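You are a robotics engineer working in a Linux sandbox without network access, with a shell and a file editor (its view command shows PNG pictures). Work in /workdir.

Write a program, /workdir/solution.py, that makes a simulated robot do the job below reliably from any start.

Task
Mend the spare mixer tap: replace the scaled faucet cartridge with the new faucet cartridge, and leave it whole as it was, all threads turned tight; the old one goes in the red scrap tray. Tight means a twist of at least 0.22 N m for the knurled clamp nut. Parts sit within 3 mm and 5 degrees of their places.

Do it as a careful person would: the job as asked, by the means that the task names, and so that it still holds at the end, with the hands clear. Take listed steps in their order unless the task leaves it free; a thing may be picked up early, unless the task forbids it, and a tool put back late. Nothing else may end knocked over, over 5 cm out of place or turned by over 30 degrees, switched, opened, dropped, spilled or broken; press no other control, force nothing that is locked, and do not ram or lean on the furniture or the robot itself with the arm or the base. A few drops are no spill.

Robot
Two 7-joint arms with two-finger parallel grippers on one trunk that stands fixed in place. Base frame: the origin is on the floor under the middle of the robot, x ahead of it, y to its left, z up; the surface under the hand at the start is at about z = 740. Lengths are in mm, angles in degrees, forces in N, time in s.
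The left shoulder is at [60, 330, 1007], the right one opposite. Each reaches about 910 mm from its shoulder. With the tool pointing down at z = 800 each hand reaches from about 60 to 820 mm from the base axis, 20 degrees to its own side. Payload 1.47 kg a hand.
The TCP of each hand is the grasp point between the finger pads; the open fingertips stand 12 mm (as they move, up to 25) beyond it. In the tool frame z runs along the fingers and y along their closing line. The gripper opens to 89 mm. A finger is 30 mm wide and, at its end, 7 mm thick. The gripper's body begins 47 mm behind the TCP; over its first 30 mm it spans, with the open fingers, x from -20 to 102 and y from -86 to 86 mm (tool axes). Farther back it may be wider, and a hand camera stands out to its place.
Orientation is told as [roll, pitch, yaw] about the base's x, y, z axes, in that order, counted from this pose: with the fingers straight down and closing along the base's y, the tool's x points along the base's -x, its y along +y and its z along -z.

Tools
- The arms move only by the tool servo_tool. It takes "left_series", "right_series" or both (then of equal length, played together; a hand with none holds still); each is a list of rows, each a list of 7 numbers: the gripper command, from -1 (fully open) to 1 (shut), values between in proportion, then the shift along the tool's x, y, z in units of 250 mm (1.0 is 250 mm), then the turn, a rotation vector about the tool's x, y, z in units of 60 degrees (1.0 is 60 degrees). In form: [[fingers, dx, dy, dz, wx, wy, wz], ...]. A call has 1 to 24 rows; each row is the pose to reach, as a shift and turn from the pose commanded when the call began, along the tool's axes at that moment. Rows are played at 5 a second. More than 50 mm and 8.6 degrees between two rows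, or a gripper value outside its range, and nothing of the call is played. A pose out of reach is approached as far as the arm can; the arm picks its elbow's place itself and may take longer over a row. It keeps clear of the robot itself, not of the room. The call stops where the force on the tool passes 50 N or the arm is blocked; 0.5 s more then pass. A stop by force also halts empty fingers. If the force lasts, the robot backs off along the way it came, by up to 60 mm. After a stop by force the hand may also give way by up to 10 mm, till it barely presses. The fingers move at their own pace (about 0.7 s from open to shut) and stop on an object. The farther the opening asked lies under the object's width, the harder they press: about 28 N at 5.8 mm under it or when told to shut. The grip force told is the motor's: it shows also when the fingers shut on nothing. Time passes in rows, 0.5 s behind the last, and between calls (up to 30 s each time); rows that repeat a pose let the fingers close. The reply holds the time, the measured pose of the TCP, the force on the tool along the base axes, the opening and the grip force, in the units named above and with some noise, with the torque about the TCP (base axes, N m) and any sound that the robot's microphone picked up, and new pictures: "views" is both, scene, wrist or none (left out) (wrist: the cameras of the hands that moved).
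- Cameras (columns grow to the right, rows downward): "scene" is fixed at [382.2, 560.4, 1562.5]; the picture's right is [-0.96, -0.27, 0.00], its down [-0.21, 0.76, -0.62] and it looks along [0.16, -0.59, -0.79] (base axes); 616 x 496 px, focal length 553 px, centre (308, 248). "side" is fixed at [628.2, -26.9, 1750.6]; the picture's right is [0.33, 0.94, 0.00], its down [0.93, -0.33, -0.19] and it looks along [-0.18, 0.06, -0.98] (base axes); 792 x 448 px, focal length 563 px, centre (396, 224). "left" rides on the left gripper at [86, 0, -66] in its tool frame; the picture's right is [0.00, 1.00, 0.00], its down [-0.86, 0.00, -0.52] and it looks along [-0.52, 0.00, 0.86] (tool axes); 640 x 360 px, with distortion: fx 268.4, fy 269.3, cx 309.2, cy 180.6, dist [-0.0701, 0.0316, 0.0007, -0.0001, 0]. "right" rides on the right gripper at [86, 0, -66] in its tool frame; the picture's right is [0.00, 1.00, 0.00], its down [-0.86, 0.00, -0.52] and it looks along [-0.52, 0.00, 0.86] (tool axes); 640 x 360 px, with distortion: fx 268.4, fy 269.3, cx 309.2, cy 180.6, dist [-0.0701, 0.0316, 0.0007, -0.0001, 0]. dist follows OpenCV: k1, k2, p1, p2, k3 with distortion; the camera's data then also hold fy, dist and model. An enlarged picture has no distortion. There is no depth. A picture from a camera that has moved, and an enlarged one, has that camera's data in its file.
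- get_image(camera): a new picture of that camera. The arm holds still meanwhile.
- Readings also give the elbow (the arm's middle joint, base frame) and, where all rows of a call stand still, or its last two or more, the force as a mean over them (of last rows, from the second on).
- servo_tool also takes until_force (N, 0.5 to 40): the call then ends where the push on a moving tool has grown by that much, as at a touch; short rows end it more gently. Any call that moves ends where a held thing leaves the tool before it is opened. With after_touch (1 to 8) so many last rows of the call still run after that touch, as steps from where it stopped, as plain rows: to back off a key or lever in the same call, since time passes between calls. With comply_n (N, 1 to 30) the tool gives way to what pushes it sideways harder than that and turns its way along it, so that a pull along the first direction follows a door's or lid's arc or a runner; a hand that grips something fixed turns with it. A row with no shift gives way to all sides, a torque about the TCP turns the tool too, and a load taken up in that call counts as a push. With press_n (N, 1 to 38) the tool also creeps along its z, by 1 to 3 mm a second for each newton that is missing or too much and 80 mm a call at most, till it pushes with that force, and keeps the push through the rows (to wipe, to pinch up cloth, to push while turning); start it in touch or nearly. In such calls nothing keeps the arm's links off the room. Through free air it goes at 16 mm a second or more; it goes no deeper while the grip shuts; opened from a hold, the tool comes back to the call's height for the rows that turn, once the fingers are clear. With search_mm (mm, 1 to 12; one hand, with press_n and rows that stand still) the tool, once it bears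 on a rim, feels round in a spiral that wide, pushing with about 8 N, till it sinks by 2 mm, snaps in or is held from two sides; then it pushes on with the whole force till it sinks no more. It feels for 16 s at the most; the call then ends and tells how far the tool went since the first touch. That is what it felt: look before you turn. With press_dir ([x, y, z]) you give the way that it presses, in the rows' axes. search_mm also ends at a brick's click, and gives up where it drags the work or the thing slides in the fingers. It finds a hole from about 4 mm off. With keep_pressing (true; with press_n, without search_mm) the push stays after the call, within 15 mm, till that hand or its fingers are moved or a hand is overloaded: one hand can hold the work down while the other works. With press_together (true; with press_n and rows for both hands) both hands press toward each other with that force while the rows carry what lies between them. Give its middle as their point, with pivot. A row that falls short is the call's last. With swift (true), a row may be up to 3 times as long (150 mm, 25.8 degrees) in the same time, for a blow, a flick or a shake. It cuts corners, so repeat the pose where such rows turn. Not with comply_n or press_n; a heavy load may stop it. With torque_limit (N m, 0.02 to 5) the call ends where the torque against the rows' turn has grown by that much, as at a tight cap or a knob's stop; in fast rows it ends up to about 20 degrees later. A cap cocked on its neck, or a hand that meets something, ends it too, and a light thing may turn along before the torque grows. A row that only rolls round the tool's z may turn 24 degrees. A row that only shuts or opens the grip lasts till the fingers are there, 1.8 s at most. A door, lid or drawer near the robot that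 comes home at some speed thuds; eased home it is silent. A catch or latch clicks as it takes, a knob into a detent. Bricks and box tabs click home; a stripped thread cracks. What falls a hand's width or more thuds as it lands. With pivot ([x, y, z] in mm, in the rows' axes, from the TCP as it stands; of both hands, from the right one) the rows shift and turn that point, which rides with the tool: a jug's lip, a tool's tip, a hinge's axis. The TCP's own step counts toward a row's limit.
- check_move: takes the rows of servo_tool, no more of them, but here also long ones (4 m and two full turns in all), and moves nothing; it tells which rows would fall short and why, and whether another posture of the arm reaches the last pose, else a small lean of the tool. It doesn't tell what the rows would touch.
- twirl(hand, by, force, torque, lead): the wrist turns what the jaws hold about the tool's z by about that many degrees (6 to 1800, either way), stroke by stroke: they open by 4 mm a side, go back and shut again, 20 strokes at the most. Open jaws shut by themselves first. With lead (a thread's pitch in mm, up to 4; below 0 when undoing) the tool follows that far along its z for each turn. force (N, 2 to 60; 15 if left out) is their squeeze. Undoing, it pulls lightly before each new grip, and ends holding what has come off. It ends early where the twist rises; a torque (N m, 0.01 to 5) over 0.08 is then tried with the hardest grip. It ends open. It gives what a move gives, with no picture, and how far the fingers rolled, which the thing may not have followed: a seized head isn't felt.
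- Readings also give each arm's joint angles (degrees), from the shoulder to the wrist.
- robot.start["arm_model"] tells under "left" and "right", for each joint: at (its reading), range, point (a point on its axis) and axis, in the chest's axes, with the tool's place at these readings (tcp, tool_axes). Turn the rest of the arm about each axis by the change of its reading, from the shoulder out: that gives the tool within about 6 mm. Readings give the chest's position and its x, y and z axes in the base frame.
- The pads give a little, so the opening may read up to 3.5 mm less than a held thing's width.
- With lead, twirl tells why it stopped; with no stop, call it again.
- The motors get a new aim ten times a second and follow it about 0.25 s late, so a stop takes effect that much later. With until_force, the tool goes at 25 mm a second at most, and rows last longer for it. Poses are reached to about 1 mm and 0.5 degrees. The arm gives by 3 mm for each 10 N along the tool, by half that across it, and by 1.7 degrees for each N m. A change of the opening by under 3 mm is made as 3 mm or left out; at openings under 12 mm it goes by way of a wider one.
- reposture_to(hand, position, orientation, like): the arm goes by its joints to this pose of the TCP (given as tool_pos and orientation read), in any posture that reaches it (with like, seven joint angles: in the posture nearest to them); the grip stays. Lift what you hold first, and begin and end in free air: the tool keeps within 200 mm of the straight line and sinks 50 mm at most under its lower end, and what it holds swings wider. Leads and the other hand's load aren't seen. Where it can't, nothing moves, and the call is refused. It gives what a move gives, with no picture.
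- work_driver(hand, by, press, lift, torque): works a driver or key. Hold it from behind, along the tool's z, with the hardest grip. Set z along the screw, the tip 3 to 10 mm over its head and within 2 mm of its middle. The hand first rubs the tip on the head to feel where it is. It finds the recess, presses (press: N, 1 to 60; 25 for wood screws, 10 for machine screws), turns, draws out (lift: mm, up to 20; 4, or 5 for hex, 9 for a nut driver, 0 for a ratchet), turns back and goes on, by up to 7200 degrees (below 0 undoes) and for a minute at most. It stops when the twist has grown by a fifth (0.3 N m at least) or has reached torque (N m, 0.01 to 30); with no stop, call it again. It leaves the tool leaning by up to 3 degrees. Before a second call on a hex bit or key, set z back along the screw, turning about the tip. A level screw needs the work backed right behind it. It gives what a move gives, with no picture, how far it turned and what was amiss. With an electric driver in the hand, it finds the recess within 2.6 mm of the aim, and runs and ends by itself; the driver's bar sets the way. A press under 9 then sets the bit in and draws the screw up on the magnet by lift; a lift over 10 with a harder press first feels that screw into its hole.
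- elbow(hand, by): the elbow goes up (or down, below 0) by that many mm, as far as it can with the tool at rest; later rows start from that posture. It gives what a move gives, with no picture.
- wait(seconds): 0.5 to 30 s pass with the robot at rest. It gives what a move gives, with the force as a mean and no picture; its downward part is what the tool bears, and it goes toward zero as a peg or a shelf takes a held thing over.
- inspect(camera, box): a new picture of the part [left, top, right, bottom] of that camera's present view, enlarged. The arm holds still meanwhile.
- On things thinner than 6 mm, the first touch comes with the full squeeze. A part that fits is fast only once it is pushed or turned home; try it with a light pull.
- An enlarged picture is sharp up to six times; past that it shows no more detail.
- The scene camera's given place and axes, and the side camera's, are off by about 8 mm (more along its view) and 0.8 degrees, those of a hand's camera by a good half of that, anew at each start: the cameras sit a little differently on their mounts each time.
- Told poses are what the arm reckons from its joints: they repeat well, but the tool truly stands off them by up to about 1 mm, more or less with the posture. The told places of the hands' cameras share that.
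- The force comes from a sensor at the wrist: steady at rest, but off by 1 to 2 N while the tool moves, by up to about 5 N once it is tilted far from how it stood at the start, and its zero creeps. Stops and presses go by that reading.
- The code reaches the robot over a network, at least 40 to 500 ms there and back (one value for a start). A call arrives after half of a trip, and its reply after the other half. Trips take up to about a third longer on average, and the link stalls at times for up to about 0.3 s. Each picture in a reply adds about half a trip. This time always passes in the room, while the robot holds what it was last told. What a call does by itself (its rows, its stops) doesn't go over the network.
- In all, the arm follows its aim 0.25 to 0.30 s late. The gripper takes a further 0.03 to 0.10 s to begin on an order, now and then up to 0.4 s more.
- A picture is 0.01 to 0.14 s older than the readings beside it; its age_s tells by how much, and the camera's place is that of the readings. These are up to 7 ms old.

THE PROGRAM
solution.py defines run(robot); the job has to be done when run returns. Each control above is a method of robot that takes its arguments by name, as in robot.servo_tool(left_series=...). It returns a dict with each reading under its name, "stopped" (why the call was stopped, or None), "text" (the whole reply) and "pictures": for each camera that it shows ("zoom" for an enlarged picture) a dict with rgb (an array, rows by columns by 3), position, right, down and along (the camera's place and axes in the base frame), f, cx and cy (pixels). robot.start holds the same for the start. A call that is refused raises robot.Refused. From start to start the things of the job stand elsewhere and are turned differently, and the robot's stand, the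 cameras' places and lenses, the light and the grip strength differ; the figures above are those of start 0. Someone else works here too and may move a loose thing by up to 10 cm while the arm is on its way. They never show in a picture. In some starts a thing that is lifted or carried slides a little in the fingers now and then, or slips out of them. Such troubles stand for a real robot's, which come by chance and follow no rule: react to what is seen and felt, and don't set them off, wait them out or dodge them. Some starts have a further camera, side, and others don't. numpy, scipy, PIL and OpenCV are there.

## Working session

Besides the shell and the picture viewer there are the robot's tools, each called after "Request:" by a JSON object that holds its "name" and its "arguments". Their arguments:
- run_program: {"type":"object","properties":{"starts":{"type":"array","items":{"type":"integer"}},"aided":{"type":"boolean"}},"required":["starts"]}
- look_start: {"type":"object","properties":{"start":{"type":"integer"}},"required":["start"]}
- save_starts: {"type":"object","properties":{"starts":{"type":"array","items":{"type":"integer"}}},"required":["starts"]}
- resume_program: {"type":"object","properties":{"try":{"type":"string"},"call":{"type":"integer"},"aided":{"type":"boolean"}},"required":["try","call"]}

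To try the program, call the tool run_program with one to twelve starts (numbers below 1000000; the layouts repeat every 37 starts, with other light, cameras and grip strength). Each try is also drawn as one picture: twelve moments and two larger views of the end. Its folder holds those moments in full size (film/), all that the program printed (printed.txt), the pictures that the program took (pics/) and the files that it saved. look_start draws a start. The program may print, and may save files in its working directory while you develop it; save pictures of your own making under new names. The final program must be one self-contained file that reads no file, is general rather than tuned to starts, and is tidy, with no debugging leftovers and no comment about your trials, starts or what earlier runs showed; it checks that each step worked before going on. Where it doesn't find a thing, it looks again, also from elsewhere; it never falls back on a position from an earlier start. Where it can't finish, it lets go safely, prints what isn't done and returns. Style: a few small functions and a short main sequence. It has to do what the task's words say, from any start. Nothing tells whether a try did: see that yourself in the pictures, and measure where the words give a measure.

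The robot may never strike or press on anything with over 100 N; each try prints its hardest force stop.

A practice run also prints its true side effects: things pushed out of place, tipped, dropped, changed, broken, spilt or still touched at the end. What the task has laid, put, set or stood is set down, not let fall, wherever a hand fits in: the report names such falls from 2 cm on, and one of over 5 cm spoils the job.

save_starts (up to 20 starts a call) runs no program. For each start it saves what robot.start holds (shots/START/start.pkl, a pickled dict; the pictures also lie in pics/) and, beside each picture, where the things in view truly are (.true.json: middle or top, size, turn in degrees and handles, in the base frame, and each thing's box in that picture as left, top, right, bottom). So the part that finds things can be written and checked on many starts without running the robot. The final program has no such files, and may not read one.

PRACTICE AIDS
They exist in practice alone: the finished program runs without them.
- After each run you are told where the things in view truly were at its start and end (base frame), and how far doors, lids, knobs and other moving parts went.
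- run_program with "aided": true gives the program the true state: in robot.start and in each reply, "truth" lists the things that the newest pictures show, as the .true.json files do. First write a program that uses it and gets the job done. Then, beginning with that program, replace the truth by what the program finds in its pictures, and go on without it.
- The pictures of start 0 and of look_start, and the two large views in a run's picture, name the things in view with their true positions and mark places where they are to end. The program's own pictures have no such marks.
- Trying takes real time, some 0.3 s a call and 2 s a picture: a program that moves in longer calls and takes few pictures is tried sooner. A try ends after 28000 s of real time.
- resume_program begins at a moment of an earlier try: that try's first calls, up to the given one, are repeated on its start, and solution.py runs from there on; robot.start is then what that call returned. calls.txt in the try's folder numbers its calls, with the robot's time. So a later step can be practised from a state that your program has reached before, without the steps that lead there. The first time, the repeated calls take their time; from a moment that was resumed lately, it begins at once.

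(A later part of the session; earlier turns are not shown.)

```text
truly, at the end (base frame, mm): new faucet cartridge middle [610.0, -169.0, 868.0], turned -90.0 degrees; faucet dome middle [609.0, -169.0, 869.0], turned -90.0 degrees; spare faucet lever middle [575.0, -169.0, 906.0], turned -90.0 degrees; scaled faucet cartridge middle [619.0, 121.0, 788.0], turned -90.0 degrees; scrap top [618.0, 121.0, 752.0], turned -90.0 degrees; spare mixer tap middle [574.0, -169.0, 807.0], turned -90.0 degrees; faucet board middle [548.0, -169.0, 744.0], turned -90.0 degrees; faucet leaflet middle [858.0, -211.0, 873.0], turned -99.0 degrees; red scrap tray middle [618.0, 121.0, 760.0], turned -90.0 degrees; lavender guest soap middle [817.0, 180.0, 759.0], turned -86.0 degrees
............................................................................................................................................................................................................................................................................................................................................................................................................................................................................................................................................................................................................................................................................................................................................................................................................................................................................................................................................................................................................................................................................................................................................................................................................................................................................................................................................................................................................................................................................................................................................................................................................................................................................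.......................................................................................................................................................................................................................................................................................................................................................................................................................................................................................................................................................................................................................................................................................................................................................................................................................................................................................................................

start 10: the program ran to its end; ended at 340 s after 244 calls; force stops 0; side effects: none; picture: runs/008_start10/film.png
truly, at the start (base frame, mm): new faucet cartridge middle [538.0, -146.0, 784.0], turned 1.0 degrees; faucet dome middle [658.0, 30.0, 869.0], turned -90.0 degrees; spare faucet lever middle [624.0, 30.0, 906.0], turned -90.0 degrees; scrap top [668.0, 320.0, 752.0], turned -90.0 degrees; spare mixer tap middle [623.0, 30.0, 807.0], turned -90.0 degrees; faucet board middle [598.0, 30.0, 744.0], turned -90.0 degrees
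truly, at the end (base frame, mm): new faucet cartridge middle [660.0, 29.0, 868.0], turned -90.0 degrees; faucet dome middle [659.0, 29.0, 869.0], turned -91.0 degrees; spare faucet lever middle [625.0, 29.0, 906.0], turned -90.0 degrees; scaled faucet cartridge middle [671.0, 319.0, 788.0], turned -90.0 degrees; scrap top [668.0, 320.0, 752.0], turned -90.0 degrees; spare mixer tap middle [624.0, 29.0, 807.0], turned -90.0 degrees; faucet board middle [598.0, 30.0, 744.0], turned -90.0 degrees; faucet leaflet middle [922.0, 74.0, 873.0], turned -84.0 degrees; red scrap tray middle [668.0, 320.0, 760.0], turned -90.0 degrees; lavender guest soap middle [867.0, 380.0, 759.0], turned -86.0 degrees
.............................................................................................................................................................................................................................................................................................................................................................................................................................................................................................................................................................................................................................................................................................................................................................................................................................................................................................................................................................................................................................................................................................................................................................................................................................................................................................................................................................................................................................................................................................................................................................................................................................................................................................................................................................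......................................................................................................................................................................................................................................................................................................................................................................................................................................................................................................................................................................................................................................................................................................................................................................................................................................

start 11: the program ran to its end; ended at 472 s after 342 calls; force stops 0; side effects: none; picture: runs/008_start11/film.png
truly, at the start (base frame, mm): new faucet cartridge middle [537.0, -379.0, 784.0], turned 18.0 degrees; faucet dome middle [608.0, -170.0, 869.0], turned -90.0 degrees; spare faucet lever middle [574.0, -170.0, 906.0], turned -90.0 degrees; scrap top [618.0, 120.0, 752.0], turned -90.0 degrees; spare mixer tap middle [573.0, -170.0, 807.0], turned -90.0 degrees; faucet board middle [548.0, -170.0, 744.0], turned -90.0 degrees; red scrap tray middle [618.0, 120.0, 760.0], turned -90.0 degrees
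truly, at the end (base frame, mm): new faucet cartridge middle [608.0, -170.0, 868.0], turned -93.0 degrees; faucet dome middle [607.0, -171.0, 869.0], turned -90.0 degrees; spare faucet lever middle [573.0, -169.0, 906.0], turned -92.0 degrees; scaled faucet cartridge middle [619.0, 120.0, 788.0], turned -90.0 degrees; scrap top [618.0, 121.0, 752.0], turned -90.0 degrees; spare mixer tap middle [572.0, -169.0, 807.0], turned -93.0 degrees; faucet board middle [548.0, -169.0, 744.0], turned -90.0 degrees; faucet leaflet middle [877.0, -126.0, 873.0], turned -79.0 degrees; red scrap tray middle [618.0, 121.0, 760.0], turned -90.0 degrees; lavender guest soap middle [817.0, 180.0, 759.0], turned -86.0 degrees
.................................................................................................................................................................................................................................................................................................................................................................................................................................................................................................................................................................................................................................................................................................................................................................................................................................................................................................................................................................................................................................................................................................................................................................................................................................................................................................................................................................................................................................................................................................................................................................................................................................................................................................................................................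..................................................................................................................................................................................................................................................................................................................................................................................................................................................................................................................................................................................................................................................................................................................................................................................................................................................

start 12: the program ran to its end; ended at 343 s after 221 calls; force stops 0; side effects: none; picture: runs/008_start12/film.png
truly, at the start (base frame, mm): new faucet cartridge middle [605.0, -345.0, 784.0], turned 24.0 degrees; faucet dome middle [558.0, -170.0, 869.0], turned -90.0 degrees; spare faucet lever middle [524.0, -170.0, 906.0], turned -90.0 degrees; scrap top [568.0, 120.0, 752.0], turned -90.0 degrees; spare mixer tap middle [523.0, -170.0, 807.0], turned -90.0 degrees; faucet board middle [498.0, -170.0, 744.0], turned -90.0 degrees
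truly, at the end (base frame, mm): new faucet cartridge middle [559.0, -169.0, 868.0], turned -89.0 degrees; faucet dome middle [558.0, -169.0, 869.0], turned -90.0 degrees; spare faucet lever middle [524.0, -170.0, 906.0], turned -89.0 degrees; scaled faucet cartridge middle [570.0, 7.0, 766.0], turned 10.0 degrees; scrap top [568.0, 120.0, 752.0], turned -90.0 degrees; spare mixer tap middle [523.0, -169.0, 807.0], turned -90.0 degrees; faucet board middle [498.0, -170.0, 744.0], turned -90.0 degrees; faucet leaflet middle [830.0, -129.0, 873.0], turned -88.0 degrees; red scrap tray middle [568.0, 120.0, 760.0], turned -90.0 degrees
............................................................................................................................................................................................................................................................................................................................................................................................................................................................................................................................................................................................................................................................................................................................................................................................................................................................................................................................................................................................................................................................................................................................................................................................................................................................................................................................................................................................................................................................................................................................................................................................................................................................................................................................................................................................................................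.......................................................................................................................................................................................................................................................................................................................................................................................................................................................................................................................................................................................................................................................................................................................................................................

start 14: the program ran to its end; ended at 140 s after 85 calls; force stops 0; side effects: none; picture: runs/008_start14/film.png
truly, at the start (base frame, mm): new faucet cartridge middle [653.0, -223.0, 784.0], turned 9.0 degrees; faucet dome middle [658.0, -70.0, 869.0], turned -90.0 degrees; spare faucet lever middle [624.0, -70.0, 906.0], turned -90.0 degrees; scrap top [668.0, 220.0, 752.0], turned -90.0 degrees; faucet board middle [598.0, -70.0, 744.0], turned -90.0 degrees; spare mixer tap middle [623.0, -70.0, 807.0], turned -90.0 degrees
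truly, at the end (base frame, mm): new faucet cartridge middle [653.0, -223.0, 784.0], turned 9.0 degrees; faucet dome middle [490.0, -190.0, 764.0], turned -90.0 degrees; spare faucet lever middle [503.0, 55.0, 757.0], turned -90.0 degrees; scaled faucet cartridge middle [653.0, -53.0, 887.0], turned -94.0 degrees; scrap top [668.0, 220.0, 752.0], turned -90.0 degrees; spare mixer tap middle [623.0, -70.0, 807.0], turned -90.0 degrees; faucet board middle [598.0, -70.0, 744.0], turned -90.0 degrees; faucet leaflet middle [921.0, -89.0, 873.0], turned -98.0 degrees; red scrap tray middle [668.0, 220.0, 760.0], turned -90.0 degrees
................................................................................................................................................................................................................................................................................................................................................................................................................................................................................................................................................................................................................................................................................................................................................................................................................................................................................................................................................................................................................................................................................................................................................................................................................................................................................................................................................................................................................................................................................................................................................................................................................................................................................................................................................................................................................................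...................................................................................................................................................................................................................................................................................................................................................................................................................................................................................................................................................................................................................................................................................................................................................................

start 18: the program ran to its end; ended at 399 s after 275 calls; force stops 1, the hardest at 50 N; side effects: none; picture: runs/008_start18/film.png
truly, at the start (base frame, mm): new faucet cartridge middle [728.0, -337.0, 784.0], turned -179.0 degrees; faucet dome middle [658.0, -170.0, 869.0], turned -90.0 degrees; spare faucet lever middle [624.0, -170.0, 906.0], turned -90.0 degrees; scrap top [668.0, 120.0, 752.0], turned -90.0 degrees
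truly, at the end (base frame, mm): new faucet cartridge middle [656.0, -171.0, 868.0], turned -89.0 degrees; faucet dome middle [656.0, -172.0, 869.0], turned -88.0 degrees; spare faucet lever middle [545.0, -52.0, 757.0], turned -92.0 degrees; scaled faucet cartridge middle [668.0, 120.0, 788.0], turned -91.0 degrees; scrap top [668.0, 120.0, 752.0], turned -90.0 degrees; spare mixer tap middle [621.0, -172.0, 807.0], turned -88.0 degrees; faucet board middle [598.0, -170.0, 744.0], turned -90.0 degrees; red scrap tray middle [668.0, 120.0, 760.0], turned -90.0 degrees; faucet leaflet middle [940.0, -109.0, 873.0], turned -93.0 degrees; lavender guest soap middle [867.0, 180.0, 759.0], turned -86.0 degrees; lavender guest soap middle [933.0, 180.0, 759.0], turned -93.0 degrees
..........................................................................................................................................................................................................................................................................................................................................................................................................................................................................................................................................................................................................................................................................................................................................................................................................................................................................................................................................................................................................................................................................................................................................................................................................................................................................................................................................................................................................................................................................................................................................................................................................................................................................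.........................................................................................................................................................................................................................................................................................................................................................................................................................................................................................................................................................................................................................................................................................................................................................................................................................................................................................................................
```

```bash
cd /workdir; for d in runs/008_*; do echo == $d; grep -h "LOST\|CANNOT\|MOVED\|gave up\|Error\|Refused" $d/printed.txt | sed 's/F\[.*gap/gap/' | cut -c1-220; done
```

```text
== runs/008_start1
LOST lever ([465.0, -24.0, 762.0], 96.0, 166)
[400.1] tofetch r [497.4 -20.3 850.5] [0.1, 0.1, -0.1] gap 88.9 gf 0.1 j7 -104.2 MOVED lever ([465.0, -24.0, 762.0], 96.0, 166) -> ([465.0, -21.0, 760.0], 96.0, 177)
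CANNOT lever ([465.0, -21.0, 760.0], 96.0, 177)
gave up
== runs/008_start10
LOST nut ([630.0, 196.0, 756.0], 88.0, 0)
[166.0] near l [629.8 195.8 817.4] [0.0, -0.1, 0.0] gap 80.9 gf 0.1 j7 -157.3 MOVED nut ([630.0, 196.0, 756.0], 88.0, 0) -> ([709.0, 184.0, 756.0], 89.0, 0)
[168.1] down l [629.1 195.8 771.6] [0.0, -0.1, 0.0] gap 80.9 gf 0.0 j7 -155.9 MOVED nut ([709.0, 184.0, 756.0], 89.0, 0) -> ([724.0, 181.0, 756.0], 89.0, 0)
MOVED AWAY
== runs/008_start11
[198.3] near r [526.4  31.2 817.6] [0.1, 0.1, -0.1] gap 80.8 gf 0.1 j7 -104.1 MOVED nut ([437.0, 56.0, 756.0], 30.0, 0) -> ([526.0, 31.0, 756.0], 28.0, 0)
== runs/008_start12
== runs/008_start14
LOST old ([653.0, -53.0, 887.0], -94.0, 58)
CANNOT old ([653.0, -53.0, 887.0], -94.0, 58)
gave up
== runs/008_start18
LOST lever ([543.0, -54.0, 757.0], -94.0, 19)
[383.4] jaws r [567.8 -53.8 787.8] [-1.3, -18.2, -3.9] gap 50.9 gf 0.1 j7 -94.1 MOVED lever ([543.0, -54.0, 757.0], -94.0, 19) -> ([546.0, -50.0, 762.0], -96.0, 6) stops so far: 1, the hardest at 50 N stopped in row 1 (r
[386.7] carry r [ 653.8 -174.   953.7] [-2.0, 0.6, 1.1] gap 0.0 gf 22.6 j7 -136.4 | lever [106.4 131.9 193.3] yaw -97 tilt 20 MOVED new ([659.0, -169.0, 868.0], -90.0, 0) -> ([656.0, -171.0, 868.0], -88.0, 0) MOVED dome 
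LOST lever ([543.0, -51.0, 757.0], -96.0, 20)
[396.4] jaws r [573.9 -51.3 797.8] [0.4, -20.5, -6.1] gap 0.0 gf 22.1 j7 -91.4 MOVED lever ([543.0, -51.0, 757.0], -96.0, 20) -> ([549.0, -51.0, 763.0], -93.0, 0) stops so far: 1, the hardest at 50 N
LOST lever ([545.0, -52.0, 757.0], -92.0, 20)
gave up
== runs/008_start2
== runs/008_start4
== runs/008_start6
== runs/008_start7
CANNOT old ([503.0, 50.0, 767.0], -90.0, 90)
gave up
== runs/008_start8
[156.2] jaws r [ 519.  -196.2  824.6] [-0.1, -0.2, 6.0] gap 10.1 gf 28.1 j7 -139.4 MOVED new ([520.0, -196.0, 784.0], 6.0, 0) -> ([519.0, -193.0, 784.0], 6.0, 1)
LOST dome ([438.0, 206.0, 764.0], -90.0, 0)
LOST dome ([438.0, 206.0, 764.0], -90.0, 0)
LOST dome ([438.0, 206.0, 764.0], -90.0, 0)
gave up
== runs/008_start9
```

```bash
cd /workdir && ls && cat v2.py
```

```text
exp.py
lib.py
mock.py
montage.py
pics
pl.py
runs
shots
solution.py
start0
tmp
v1.py
v2.py
viz.py
import json, time
import numpy as np
from scipy.spatial.transform import Rotation as Rot

DOWN = np.diag([-1.0, 1.0, -1.0])
MAT = 748.0
TRUE = {}
LOG = []
SHORT = {'spare faucet lever': 'lever', 'faucet dome': 'dome', 'knurled clamp nut': 'nut', 'scaled faucet cartridge': 'old',
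         'new faucet cartridge': 'new', 'spare mixer tap': 'tap', 'scrap': 'tray'}

def axes(yaw, pitch=0.0):
    return Rot.from_euler('yz', [pitch, yaw], degrees=True).as_matrix() @ DOWN

def note(r):
    for t in r.get('truth') or []:
        n = SHORT.get(t['name'])
        if n:
            TRUE[n] = (t.get('centre') or t['top'], t['yaw'], t.get('tilt', 0))

class Hand:
    def __init__(s, robot, side):
        s.robot, s.side = robot, side
        s.sign = 1 if side == 'left' else -1
        s.shoulder = np.array([60., 330. * s.sign])
        s.grip = -1.0; s.yaw = 0.0; s.pitch = 0.0; s.held = None; s.last = {}
        s.read(robot.start)
        s.aim, s.R = s.pos.copy(), s.Rm.copy(); s.h0 = (s.pos.copy(), s.Rm.copy())
    def read(s, r):
        s.r = r
        g = lambda k: r[s.side + '_' + k]
        s.pos = np.array(g('tool_pos'), float); s.ori = g('orientation')
        s.Rm = Rot.from_euler('xyz', s.ori, degrees=True).as_matrix() @ DOWN
        s.force = np.array(g('force')); s.moment = np.array(g('moment')); s.gap = g('finger_gap'); s.gf = g('gripper_force')
        s.j7 = g('joint angles')[6]
        note(r)
    def show(s, tag):
        ex = [l[:150] for l in s.r['text'].split('\n') if not l.startswith(('left_', 'right_', 'chest', 'time')) and 'joints allow' not in l]
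        h = ''
        if s.held and s.held in TRUE:
            c, y, t = TRUE[s.held]
            h = f" | {s.held} {np.round(s.Rm.T @ (np.array(c) - s.pos), 1)} yaw {(y - s.ori[2] + 180) % 360 - 180:.0f} tilt {t}"
        for n, v in TRUE.items():
            if n != s.held and n in SEEN and (np.abs(np.array(v[0]) - SEEN[n][0]).max() > 2 or abs(v[2] - SEEN[n][2]) > 3 or abs(v[1] - SEEN[n][1]) > 3):
                h += f' MOVED {n} {SEEN[n]} -> {v}'
            if n == s.held or n not in SEEN or 'MOVED ' + n in h: SEEN[n] = v
        print(f"[{s.r['time']:.1f}] {tag} {s.side[0]} {s.pos} {s.ori} F{s.force} M{s.moment} gap {s.gap} gf {s.gf} j7 {s.j7}{h}", *ex)
    def play(s, rows, tag='', **kw):
        r = s.robot.servo_tool(**{s.side + '_series': [[float(v) for v in row] for row in rows]}, **kw)
        s.read(r)
        if r['stopped'] or 'press_n' in kw or 'comply_n' in kw:
            s.aim = s.pos.copy()
            if 'press_n' in kw: s.aim[2] -= 0.5 * max(0, s.force[2])
            if np.abs(rows[-1][4:]).max() > 0.02 or 'comply_n' in kw:
                s.R = s.Rm.copy()
                s.yaw += (s.ori[2] - s.yaw + 180) % 360 - 180
        else:
            s.aim = s.aim + s.R @ np.array(rows[-1][1:4]) * 250
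            s.R = s.R @ Rot.from_rotvec(np.array(rows[-1][4:]) * 60, degrees=True).as_matrix()
        s.show(tag)
        return r['stopped']
    def go(s, *points, yaw=None, pitch=None, gap=None, step=40., hold=0, tag='go', **kw):
        if gap is not None: s.grip = 1 - 2 * gap / 89
        yaw = s.yaw if yaw is None else yaw
        pitch = s.pitch if pitch is None else pitch
        if np.linalg.norm(s.force[:2]) < 1.5 and abs(s.force[2] + 0.5) < 2.0:
            if np.linalg.norm(s.pos - s.aim) > 1.0: s.aim = s.pos.copy()
            if Rot.from_matrix(s.R.T @ s.Rm).magnitude() > 0.006:
                s.R = s.Rm.copy(); s.yaw += (s.ori[2] - s.yaw + 180) % 360 - 180; s.pitch = s.ori[1]
        pts = [s.aim] + [np.array(p, float) for p in points]
        way = []
        for a, b in zip(pts, pts[1:]):
            n = max(1, int(np.ceil(np.linalg.norm(b - a) / step)))
            way += [a + (b - a) * k / n for k in range(1, n + 1)]
        way = way or [s.aim]
        n = int(np.ceil(np.hypot(yaw - s.yaw, pitch - s.pitch) / 7.5))
        if n > len(way):
            way = [s.aim] + way
            t = np.linspace(0, len(way) - 1, n + 1)[1:]
            way = list(np.stack([np.interp(t, np.arange(len(way)), np.array(way)[:, i]) for i in range(3)], 1))
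        n = len(way)
        poses = [(p, s.yaw + (yaw - s.yaw) * (k + 1) / n, s.pitch + (pitch - s.pitch) * (k + 1) / n) for k, p in enumerate(way)]
        poses += [poses[-1]] * hold
        for i in range(0, len(poses), 21):
            part = poses[i:i + 21]
            rows = [[s.grip, *(s.R.T @ (p - s.aim) / 250), *Rot.from_matrix(s.R.T @ axes(y, t)).as_rotvec(degrees=True) / 60] for p, y, t in part]
            s.yaw, s.pitch = part[-1][1:]
            if s.play(rows, tag, **kw): return True
        if np.linalg.norm(s.force) < 2.0 and points and np.linalg.norm(pts[-1] - pts[0]) > 30:
            s.aim += 0.4 * (s.pos - s.aim)
            s.R = s.R @ Rot.from_rotvec(0.4 * Rot.from_matrix(s.R.T @ s.Rm).as_rotvec()).as_matrix()
        return False
    def shift(s, d, step=40., hold=0, tag='shift', **kw):
        d = s.R.T @ np.array(d, float); n = max(1, int(np.ceil(np.linalg.norm(d) / step)))
        rows = [[s.grip, *(d * k / n / 250), 0, 0, 0] for k in range(1, n + 1)]
        return s.play(rows + rows[-1:] * hold, tag, **kw)
    def press(s, force, rows=6, tag='press', **kw):
        s.play([[s.grip, 0, 0, 0, 0, 0, 0]] * rows, tag, press_n=force, **kw)
    def to_z(s, z, **kw):
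        return s.go([*s.aim[:2], z], **kw)
    def jaws(s, gap):
        s.grip = 1 - 2 * gap / 89
        s.play([[s.grip, 0, 0, 0, 0, 0, 0]], 'jaws')
    def roll(s, yaw, rise=0., per=23.5, gap=None, tag='roll', hold=0, **kw):
        if gap is not None: s.grip = 1 - 2 * gap / 89
        by = s.yaw - yaw
        n = max(1, int(np.ceil(abs(by) / per)))
        rows = [[s.grip, 0, 0, -rise * k / n / 250, 0, 0, by * k / n / 60] for k in range(1, n + 1)]
        rows += [rows[-1]] * hold
        y0, j0 = s.yaw, s.j7
        s.yaw = yaw
        st = s.play(rows, tag, **kw)
        guess = y0 + s.sign * (s.j7 - j0) * 1.07
        if st: s.yaw = guess + (s.ori[2] - guess + 180) % 360 - 180
        return st
    def reach(s, xy, z):
        return 76 + np.sqrt(649 ** 2 - (z - 760) ** 2) - np.linalg.norm(np.array(xy[:2]) - s.shoulder)
    def pic(s, tag, X=None, size=None, cam=None):
        cam = cam or s.side
        if X is None:
            r = s.robot.get_image(camera=cam); p = r['pictures'][cam]
        else:
            p = s.robot.start['pictures'][cam]
            if cam == s.side:
                X = s.h0[0] + s.h0[1] @ s.Rm.T @ (np.array(X) - s.pos)
            d = np.array(X) - p['position']; z = d @ p['along']
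            u, v, h = p['cx'] + p['f'] * (d @ p['right']) / z, p['cy'] + p['f'] * (d @ p['down']) / z, size / 2 * p['f'] / z
            H, W = p['rgb'].shape[:2]
            box = [int(max(0, u - h)), int(max(0, v - h)), int(min(W, u + h)), int(min(H, v + h))]
            if box[2] - box[0] < 10 or box[3] - box[1] < 10: return
            r = s.robot.inspect(camera=cam, box=box); p = r['pictures']['zoom']
        note(r)
        name = f'p{len(LOG):03d}_{tag}.png'
        from PIL import Image
        Image.fromarray(p['rgb']).save(name)
        LOG.append(dict(name=name, tag=tag, side=s.side, cam=cam, pos=s.pos.tolist(), ori=list(s.ori), gap=s.gap, truth=dict(TRUE), time=s.r['time'],
                        data={k: (v.tolist() if isinstance(v, np.ndarray) else v) for k, v in p.items() if k != 'rgb'}))
        json.dump(LOG, open('log.json', 'w'))
    def park(s):
        s.go([*s.aim[:2], max(s.aim[2], 930)], [280, s.sign * 400, 1020], yaw=0, pitch=0, gap=89, tag='park')
    def inhand(s, tag):
        s.pic(tag)
        s.pic(tag + '_z', s.pos + s.Rm @ [0, 0, 25], 110)
SEEN = {}

def where(name):
    c, yaw, tilt = TRUE[name]
    c = np.array(c, float)
    if name == 'lever':
        k = np.radians(tilt)
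        c[:2] += np.array([-np.sin(np.radians(yaw)), np.cos(np.radians(yaw))]) * (33.6 * np.cos(k) - 0.5 * np.sin(k))
        c[2] += 33.6 * np.sin(k)
    return c, yaw, tilt


class Lost(Exception): pass

def check(h, width):
    if h.gap < width - 4:
        print('LOST', h.held, TRUE.get(h.held)); h.held = None
        raise Lost()

def centre_on(h):
    y = h.Rm[:, 1]
    for _ in range(2):
        f = h.force @ y; d = (h.pos - h.aim) @ y
        if abs(f) < 2.5 and abs(d) < 1.0: break
        h.shift(y * (d + 0.05 * f), hold=1, tag='centre')

WIDTH = dict(lever=35, dome=54, nut=47, old=10, new=10)
ABOVE = dict(lever=10, dome=8, nut=16.5, old=41, new=41)

def set_down(h, spot, z, pitch=0., gap=70):
    name = h.held
    p = h.aim.copy(); d = np.array(spot) - p[:2]; L = np.linalg.norm(d)
    check(h, WIDTH[name])
    h.go([*(p[:2] + d * min(1, 90 / L)), p[2]], [*spot, max(z + 50, p[2] - 80)], [*spot, z + 12], yaw=0, pitch=pitch, tag='carry')
    check(h, WIDTH[name])
    h.to_z(z - 8, step=4, until_force=3, tag='touch')
    h.jaws(gap)
    h.held = None

def top(h, xy):
    return min(935, max(z for z in range(850, 1000, 5) if h.reach(xy, z) > 8 or z == 850))

def fetch(h, name):
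    for attempt in range(4):
        c, yaw, tilt = where(name)
        h.go([*h.aim[:2], max(h.aim[2], top(h, h.aim))], [*c[:2], top(h, c)], [*c[:2], c[2] + ABOVE[name] + 70], yaw=0, pitch=0, gap=89, tag='tofetch')
        h.pic(name + '_mat'); c, yaw, tilt = where(name); h.pic(name + '_mat_z', TRUE[name][0], 150 if name == 'lever' else 110)
        if name in ('new', 'old') or attempt or (tilt > 5 and name != 'lever'):
            h.go([c[0], c[1] + h.sign * 40, c[2] + 120], yaw=90 * h.sign); h.pic(name + '_mat'); h.pic(name + '_mat_z', TRUE[name][0], 150 if name == 'lever' else 110)
        c, yaw, tilt = where(name)
        if tilt > (25 if name == 'lever' else 5): print('CANNOT', name, TRUE[name]); raise SystemExit
        y, t = 0, 0
        if name == 'lever': y, t = yaw + 90, -tilt
        if name in ('new', 'old'): y = h.sign * ((h.sign * yaw + 10) % 90 - 10)
        up = -axes(y, t)[:, 2]
        h.go(c + up * (ABOVE[name] + 45), yaw=y, pitch=t, gap=min(89, WIDTH[name] + 34), tag='near')
        h.pic(name + '_near')
        h.go(c + up * ABOVE[name], step=12, tag='down')
        h.pic(name + '_at')
        if np.linalg.norm(where(name)[0] - c) > 3: print('MOVED AWAY'); continue
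        h.jaws(0); h.held = name
        h.inhand(name + '_held')
        return

def over(h, name, yaw, z):
    c = where('dome' if False else 'tap')[0][:2] + [35, 0]
    d = (h.aim[:2] - c) / (np.linalg.norm(h.aim[:2] - c) + 1e-6)
    h.go([*h.aim[:2], h.aim[2] + 60], [*(c + d * 80), z], [*c, z], yaw=yaw, pitch=0, tag='carry')
    check(h, WIDTH[name])
    h.inhand(name + '_over')
    p, _, _ = where(name)
    c = where('tap')[0][:2] + [35, 0]
    off = p[:2] - h.pos[:2] if name != 'new' else np.zeros(2)
    return c - off * (np.linalg.norm(off) > 1.5)

def again(step):
    for k in range(3):
        try: return step(k)
        except Lost: pass
    raise SystemExit

def main(robot):
    t0 = time.time()
    note(robot.start)
    L, R = Hand(robot, 'left'), Hand(robot, 'right')
    c = np.array(TRUE['dome'][0][:2], float)
    TRUE.setdefault('tap', ([c[0] - 35, c[1], 807], -90, 0))
    w, o = (R, L) if R.reach(c, 950) > 15 or R.reach(c, 950) > L.reach(c, 950) else (L, R)
    S = w.sign
    axis = lambda: where('tap')[0][:2] + [35, 0]
    print('worker', w.side, w.reach(c, 950), TRUE)
    o.park()
    back = (w.shoulder - c) / np.linalg.norm(w.shoulder - c)
    for d, z, yaw in ((90, 1010, 0), (20, 960, 90), (20, 960, 180), (5, 948, 0)):
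        w.go([*(c + back * d), z], tag='view')
        if yaw * S != w.yaw: w.roll(yaw * S)
        w.pic('cal'); w.pic('cal_z', [*c, 920], 60)
    new = where('new')[0][:2]
    cands = [c + d for d in ([-127, 125], [-165, -120], [-170, 225], [-165, -220], [-30, 170], [-165, -320], [-50, -170], [-50, -290])]
    cands = [p for p in cands if np.linalg.norm(p - new) > 115 and w.reach(p, 900) > 20]
    lever_spot, spots = cands[0], cands[1:]
    print('spots', lever_spot, spots)
    def lever_off(k):
        if k: fetch(w, 'lever'); w.shift([0, 0, 40])
        else:
            w.go([*axis(), 945], [*axis(), 915.5], gap=60, step=15); w.jaws(0); w.held = 'lever'
            centre_on(w); w.inhand('lever_on')
            w.shift([0, 0, 28], step=4, tag='pop'); w.inhand('lever_up')
        set_down(w, lever_spot, MAT + 30, -20, 60)
        w.to_z(w.aim[2] + 70, pitch=0, gap=89)
    again(lever_off)
    def dome_off(k):
        if k: fetch(w, 'dome'); w.shift([0, 0, 40])
        else:
            w.go([*w.aim[:2], 935], [*axis(), 935], gap=89); w.pic('dome_on'); w.pic('dome_on_z', [*c, 880], 90)
            w.go([*axis(), 876], step=20); w.jaws(0); w.held = 'dome'
            centre_on(w); w.inhand('dome_on')
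            w.shift([0, 0, 8], step=4, tag='pop'); w.to_z(938, step=13); w.inhand('dome_up')
        set_down(w, spots[0], MAT + 24, 0, 80)
    again(dome_off)
    lo, hi = (-300, 0) if S < 0 else (0, 300)
    def nut_off(k):
        if k: fetch(w, 'nut'); w.shift([0, 0, 40])
        else:
            w.go([*w.aim[:2], 930], [*axis(), 930], gap=89); w.pic('nut_on'); w.pic('nut_on_z', [*c, 875], 90)
            w.to_z(879.7, step=20, gap=60)
            for k in range(7):
                if w.yaw != lo: w.roll(lo)
                w.jaws(0); w.held = 'nut'
                w.roll(hi, rise=1.25, tag='undo')
                if k >= 3:
                    z = w.pos[2]
                    w.shift([0, 0, 4], hold=2, tag='pull')
                    if w.force[2] > -2.5 and w.pos[2] > z + 2: break
                    w.shift([0, 0, -4], tag='relax')
                w.jaws(60)
            w.to_z(938, step=12)
            if S > 0: w.roll(0)
            w.inhand('nut_up')
        set_down(w, spots[1], MAT + 25, 0, 70)
    again(nut_off)
    tray = where('tray')[0][:2]
    relay = ([p for p in spots[2:] if o.reach(p, 900) > 10] or [c + [-60, 170]])[0]
    def old_off(k):
        if k: fetch(w, 'old'); w.shift([0, 0, 40])
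        else:
            w.go([*w.aim[:2], 935], [*axis(), 935], gap=89); w.pic('old_on'); w.pic('old_on_z', [*c, 880], 90)
            w.go([*axis(), 909], step=12, gap=35); w.jaws(0); w.held = 'old'; centre_on(w); w.inhand('old_on')
            w.shift([0, 0, 40], step=6, tag='pop'); w.inhand('old_up')
        if w.reach(tray, 880) > 10: set_down(w, tray, 752 + 77, 0, 35); w.to_z(900); return True
        set_down(w, relay, MAT + 77, 0, 35); w.to_z(900)
    def hand_over(name, to, z):
        def step(k):
            fetch(o, name); o.shift([0, 0, 40]); set_down(o, to, z + 77, 0, 35); o.to_z(890, gap=89); o.pic('placed')
        w.park(); again(step); o.park()
    if not again(old_off): hand_over('old', tray, 752)
    if w.reach(where('new')[0], 900) < 10: hand_over('new', relay, MAT)
    def new_in(k):
        fetch(w, 'new')
        turn = S * ((S * (w.yaw - TRUE['new'][1] - 90) + 20) % 360 - 20)
        turn = round(turn / 90) * 90
        p = over(w, 'new', w.yaw, 952)
        w.roll(turn); w.go([*p, 947], hold=1); check(w, 10); w.inhand('new_over')
        if w.to_z(905, step=4, until_force=5, tag='insert') and w.pos[2] > 911: w.press(8, 3, 'search', search_mm=3)
        w.jaws(35); w.held = None; w.to_z(938, gap=89)
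        w.pic('new_in'); w.pic('new_in_z', [*c, 880], 90); w.roll(0)
    again(new_in)
    print('wall', time.time() - t0)
    def nut_in(k):
        fetch(w, 'nut')
        p = over(w, 'nut', 0, 938)
        if S > 0: w.roll(hi)
        w.go([*p, 912], step=10)
        if w.to_z(878, step=4, until_force=4, tag='seat') and w.pos[2] > 887: w.press(6, 3, 'search', search_mm=3)
        check(w, 47)
    again(nut_in)
    tight = False
    for k in range(8):
        if k < 3:
            w.roll(lo, tag='screw', **(dict(press_n=4) if k == 0 else dict(rise=-1.25)))
        else:
            while w.yaw > lo + 5 and not tight:
                by = min(w.yaw - lo, 150)
                if w.roll(w.yaw - by, rise=-by / 240, per=6.5, tag='screw', torque_limit=0.15): tight = w.moment[2] > 0.1
        if tight: break
        z = w.pos[2]; w.jaws(60); w.roll(hi); w.go([*axis(), z + 0.3]); w.jaws(0)
    for k in range(16):
        w.roll(w.yaw - 2, hold=3, tag='tighten'); print('   nut', TRUE['nut'], 'tap', TRUE['tap'])
        if w.moment[2] > 0.42: break
    w.jaws(70); w.held = None; w.to_z(935, gap=89); w.pic('nut_in'); w.pic('nut_in_z', [*c, 875], 90); w.roll(0)
    def snap(name, z_top, gap):
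        for f in (12, 18, 24, 30):
            w.press(f, 7)
            if 'heard' in w.r['text']: break
        w.shift([0, 0, 0.5 * w.force[2]]); w.jaws(WIDTH[name] + 25); w.held = None
        w.to_z(z_top + 36); print('   ', TRUE[name]); w.go([*axis(), z_top + 33], gap=gap, hold=3)
        w.to_z(z_top + 18, step=3, until_force=4, tag='feel')
        w.press(30, 14); w.shift([0, 0, 20]); print('   ', TRUE[name])
        w.to_z(950, gap=89); w.pic(name + '_in'); w.pic(name + '_in_z', [*c, z_top], 90)
    def dome_in(k):
        fetch(w, 'dome')
        p = over(w, 'dome', 0, 938)
        w.go([*p, 910], step=10)
        if w.to_z(872, step=4, until_force=4, tag='seat') and w.pos[2] > 884: w.press(6, 3, 'search', search_mm=3)
        check(w, 54); snap('dome', 884, 28)
    again(dome_in)
    def lever_in(k):
        fetch(w, 'lever')
        p = over(w, 'lever', TRUE['tap'][1] + 90, 944)
        w.go([*p, 936])
        if w.to_z(911, step=3, until_force=4, tag='seat') and w.pos[2] > 922: w.press(6, 3, 'search', search_mm=3)
        check(w, 35); snap('lever', 921, 3)
    again(lever_in)
    print('wall', time.time() - t0, TRUE)

def run(robot):
    try: main(robot)
    except SystemExit: print('gave up')
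    print('.' * 3000)
```

```bash
cd /workdir && cat pl.py && cat viz.py && cat mock.py && ls runs && nproc && free -g
```

```text
import sys,re
f,a,b=sys.argv[1],float(sys.argv[2]),float(sys.argv[3]); pat=sys.argv[4] if len(sys.argv)>4 else ''
for l in open(f'runs/{f}/printed.txt'):
    m=re.match(r'\[([\d.]+)\]',l)
    if m and a<=float(m[1])<=b and re.search(pat,l):
        l=re.sub(r'stopped in row (\d+) \(\w+ hand\): the force on the tool changed.*',r'TOUCH r\1',l)
        l=re.sub(r'\[ +','[',re.sub(r' +',' ',l)).replace(', ',' '); l=re.sub(r' j7 \S+','',l); l=re.sub(r' gf \S+','',l)
        print(l.rstrip()[:290])
import numpy as np, cv2, pickle, json
from PIL import Image
def loadp(f):
    if f.endswith('.pkl'): return pickle.load(open(f,'rb'))
    p=json.load(open(f[:-4]+'.json')); p={k:(np.array(v) if isinstance(v,list) else v) for k,v in p.items()}
    p['rgb']=np.array(Image.open(f).convert('RGB')); return p
def proj(p,X):
    d=np.array(X,float)-p['position']; z=d@p['along']
    return np.stack([p['cx']+p['f']*(d@p['right'])/z, p['cy']+p.get('fy',p['f'])*(d@p['down'])/z],-1)
def circ(c,r,z,n=60):
    t=np.linspace(0,2*np.pi,n); return np.stack([c[0]+r*np.cos(t),c[1]+r*np.sin(t),z+0*t],-1)
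def draw(p,curves,s=2,off=(0,0),crop=None):
    im=cv2.resize(p['rgb'],None,fx=s,fy=s,interpolation=cv2.INTER_CUBIC)
    for c in curves:
        q=(proj(p,c)+off)*s
        for u in q: cv2.circle(im,(int(u[0]),int(u[1])),1,(255,0,255),-1)
    if crop: im=im[crop[1]*s:crop[3]*s,crop[0]*s:crop[2]*s]
    return im
"""Kinematic stand-in to catch coding errors before a slow run."""
import pickle, json, numpy as np, sys, os
from scipy.spatial.transform import Rotation as Rot
DOWN=np.diag([-1.,1,-1])
class Mock:
    class Refused(Exception): pass
    def __init__(s,n):
        s.start=pickle.load(open(f'/workdir/shots/{n}/start.pkl','rb'))
        T={}
        for c in ('scene','left','right'):
            for t in json.load(open(f'/workdir/shots/{n}/pics/000_{c}.true.json'))['things']: T[t['name']]=t
        d=T['faucet dome']
        T['a']=dict(d,name='knurled clamp nut'); T['b']=dict(d,name='scaled faucet cartridge')
        s.start['truth']=list(T.values()); s.state=dict(s.start); s.t=0
        s.R={k:Rot.from_euler('xyz',s.start[k+'_orientation'],degrees=True).as_matrix()@DOWN for k in('left','right')}
    def servo_tool(s,left_series=None,right_series=None,**kw):
        for k,rows in(('left',left_series),('right',right_series)):
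            if rows is None: continue
            assert 1<=len(rows)<=24,len(rows)
            a=np.array([[0]*7]+rows); d=np.diff(a,axis=0)
            assert np.linalg.norm(d[:,1:4],axis=1).max()*250<=50,d
            assert np.linalg.norm(d[:,4:],axis=1).max()*60<=(24 if np.abs(d[:,4:6]).max()==0 else 8.6),np.linalg.norm(d[:,4:],axis=1)*60
            assert np.abs(a[:,0]).max()<=1
            s.state[k+'_tool_pos']=list(np.round(np.array(s.state[k+'_tool_pos'])+s.R[k]@a[-1,1:4]*250,1))
            s.R[k]=s.R[k]@Rot.from_rotvec(a[-1,4:]*60,degrees=True).as_matrix()
            s.state[k+'_orientation']=[float(v) for v in np.round(Rot.from_matrix(s.R[k]@DOWN).as_euler('xyz',degrees=True),1)]
            s.t+=len(rows)*.2+.7
        s.state['time']=s.t; s.state['text']=''
        return dict(s.state)
    def get_image(s,camera): return dict(s.state)
    def inspect(s,camera,box): return dict(s.state,pictures={'zoom':s.start['pictures'][camera]})
if __name__=='__main__':
    import importlib.util
    sp=importlib.util.spec_from_file_location('m',sys.argv[1]); m=importlib.util.module_from_spec(sp); sp.loader.exec_module(m)
    os.makedirs('/tmp/mock',exist_ok=True); os.chdir('/tmp/mock')
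    m.run(Mock(int(sys.argv[2])))
002_start0
003_start0
004_start0
005_start0
006_start0
007_start13
007_start3
007_start5
007_start6
008_start1
008_start10
008_start11
008_start12
008_start14
008_start18
008_start2
008_start4
008_start6
008_start7
008_start8
008_start9
2
               total        used        free      shared  buff/cache   available
Mem:               3           0           3           0           0           3
Swap:              0           0           0
```

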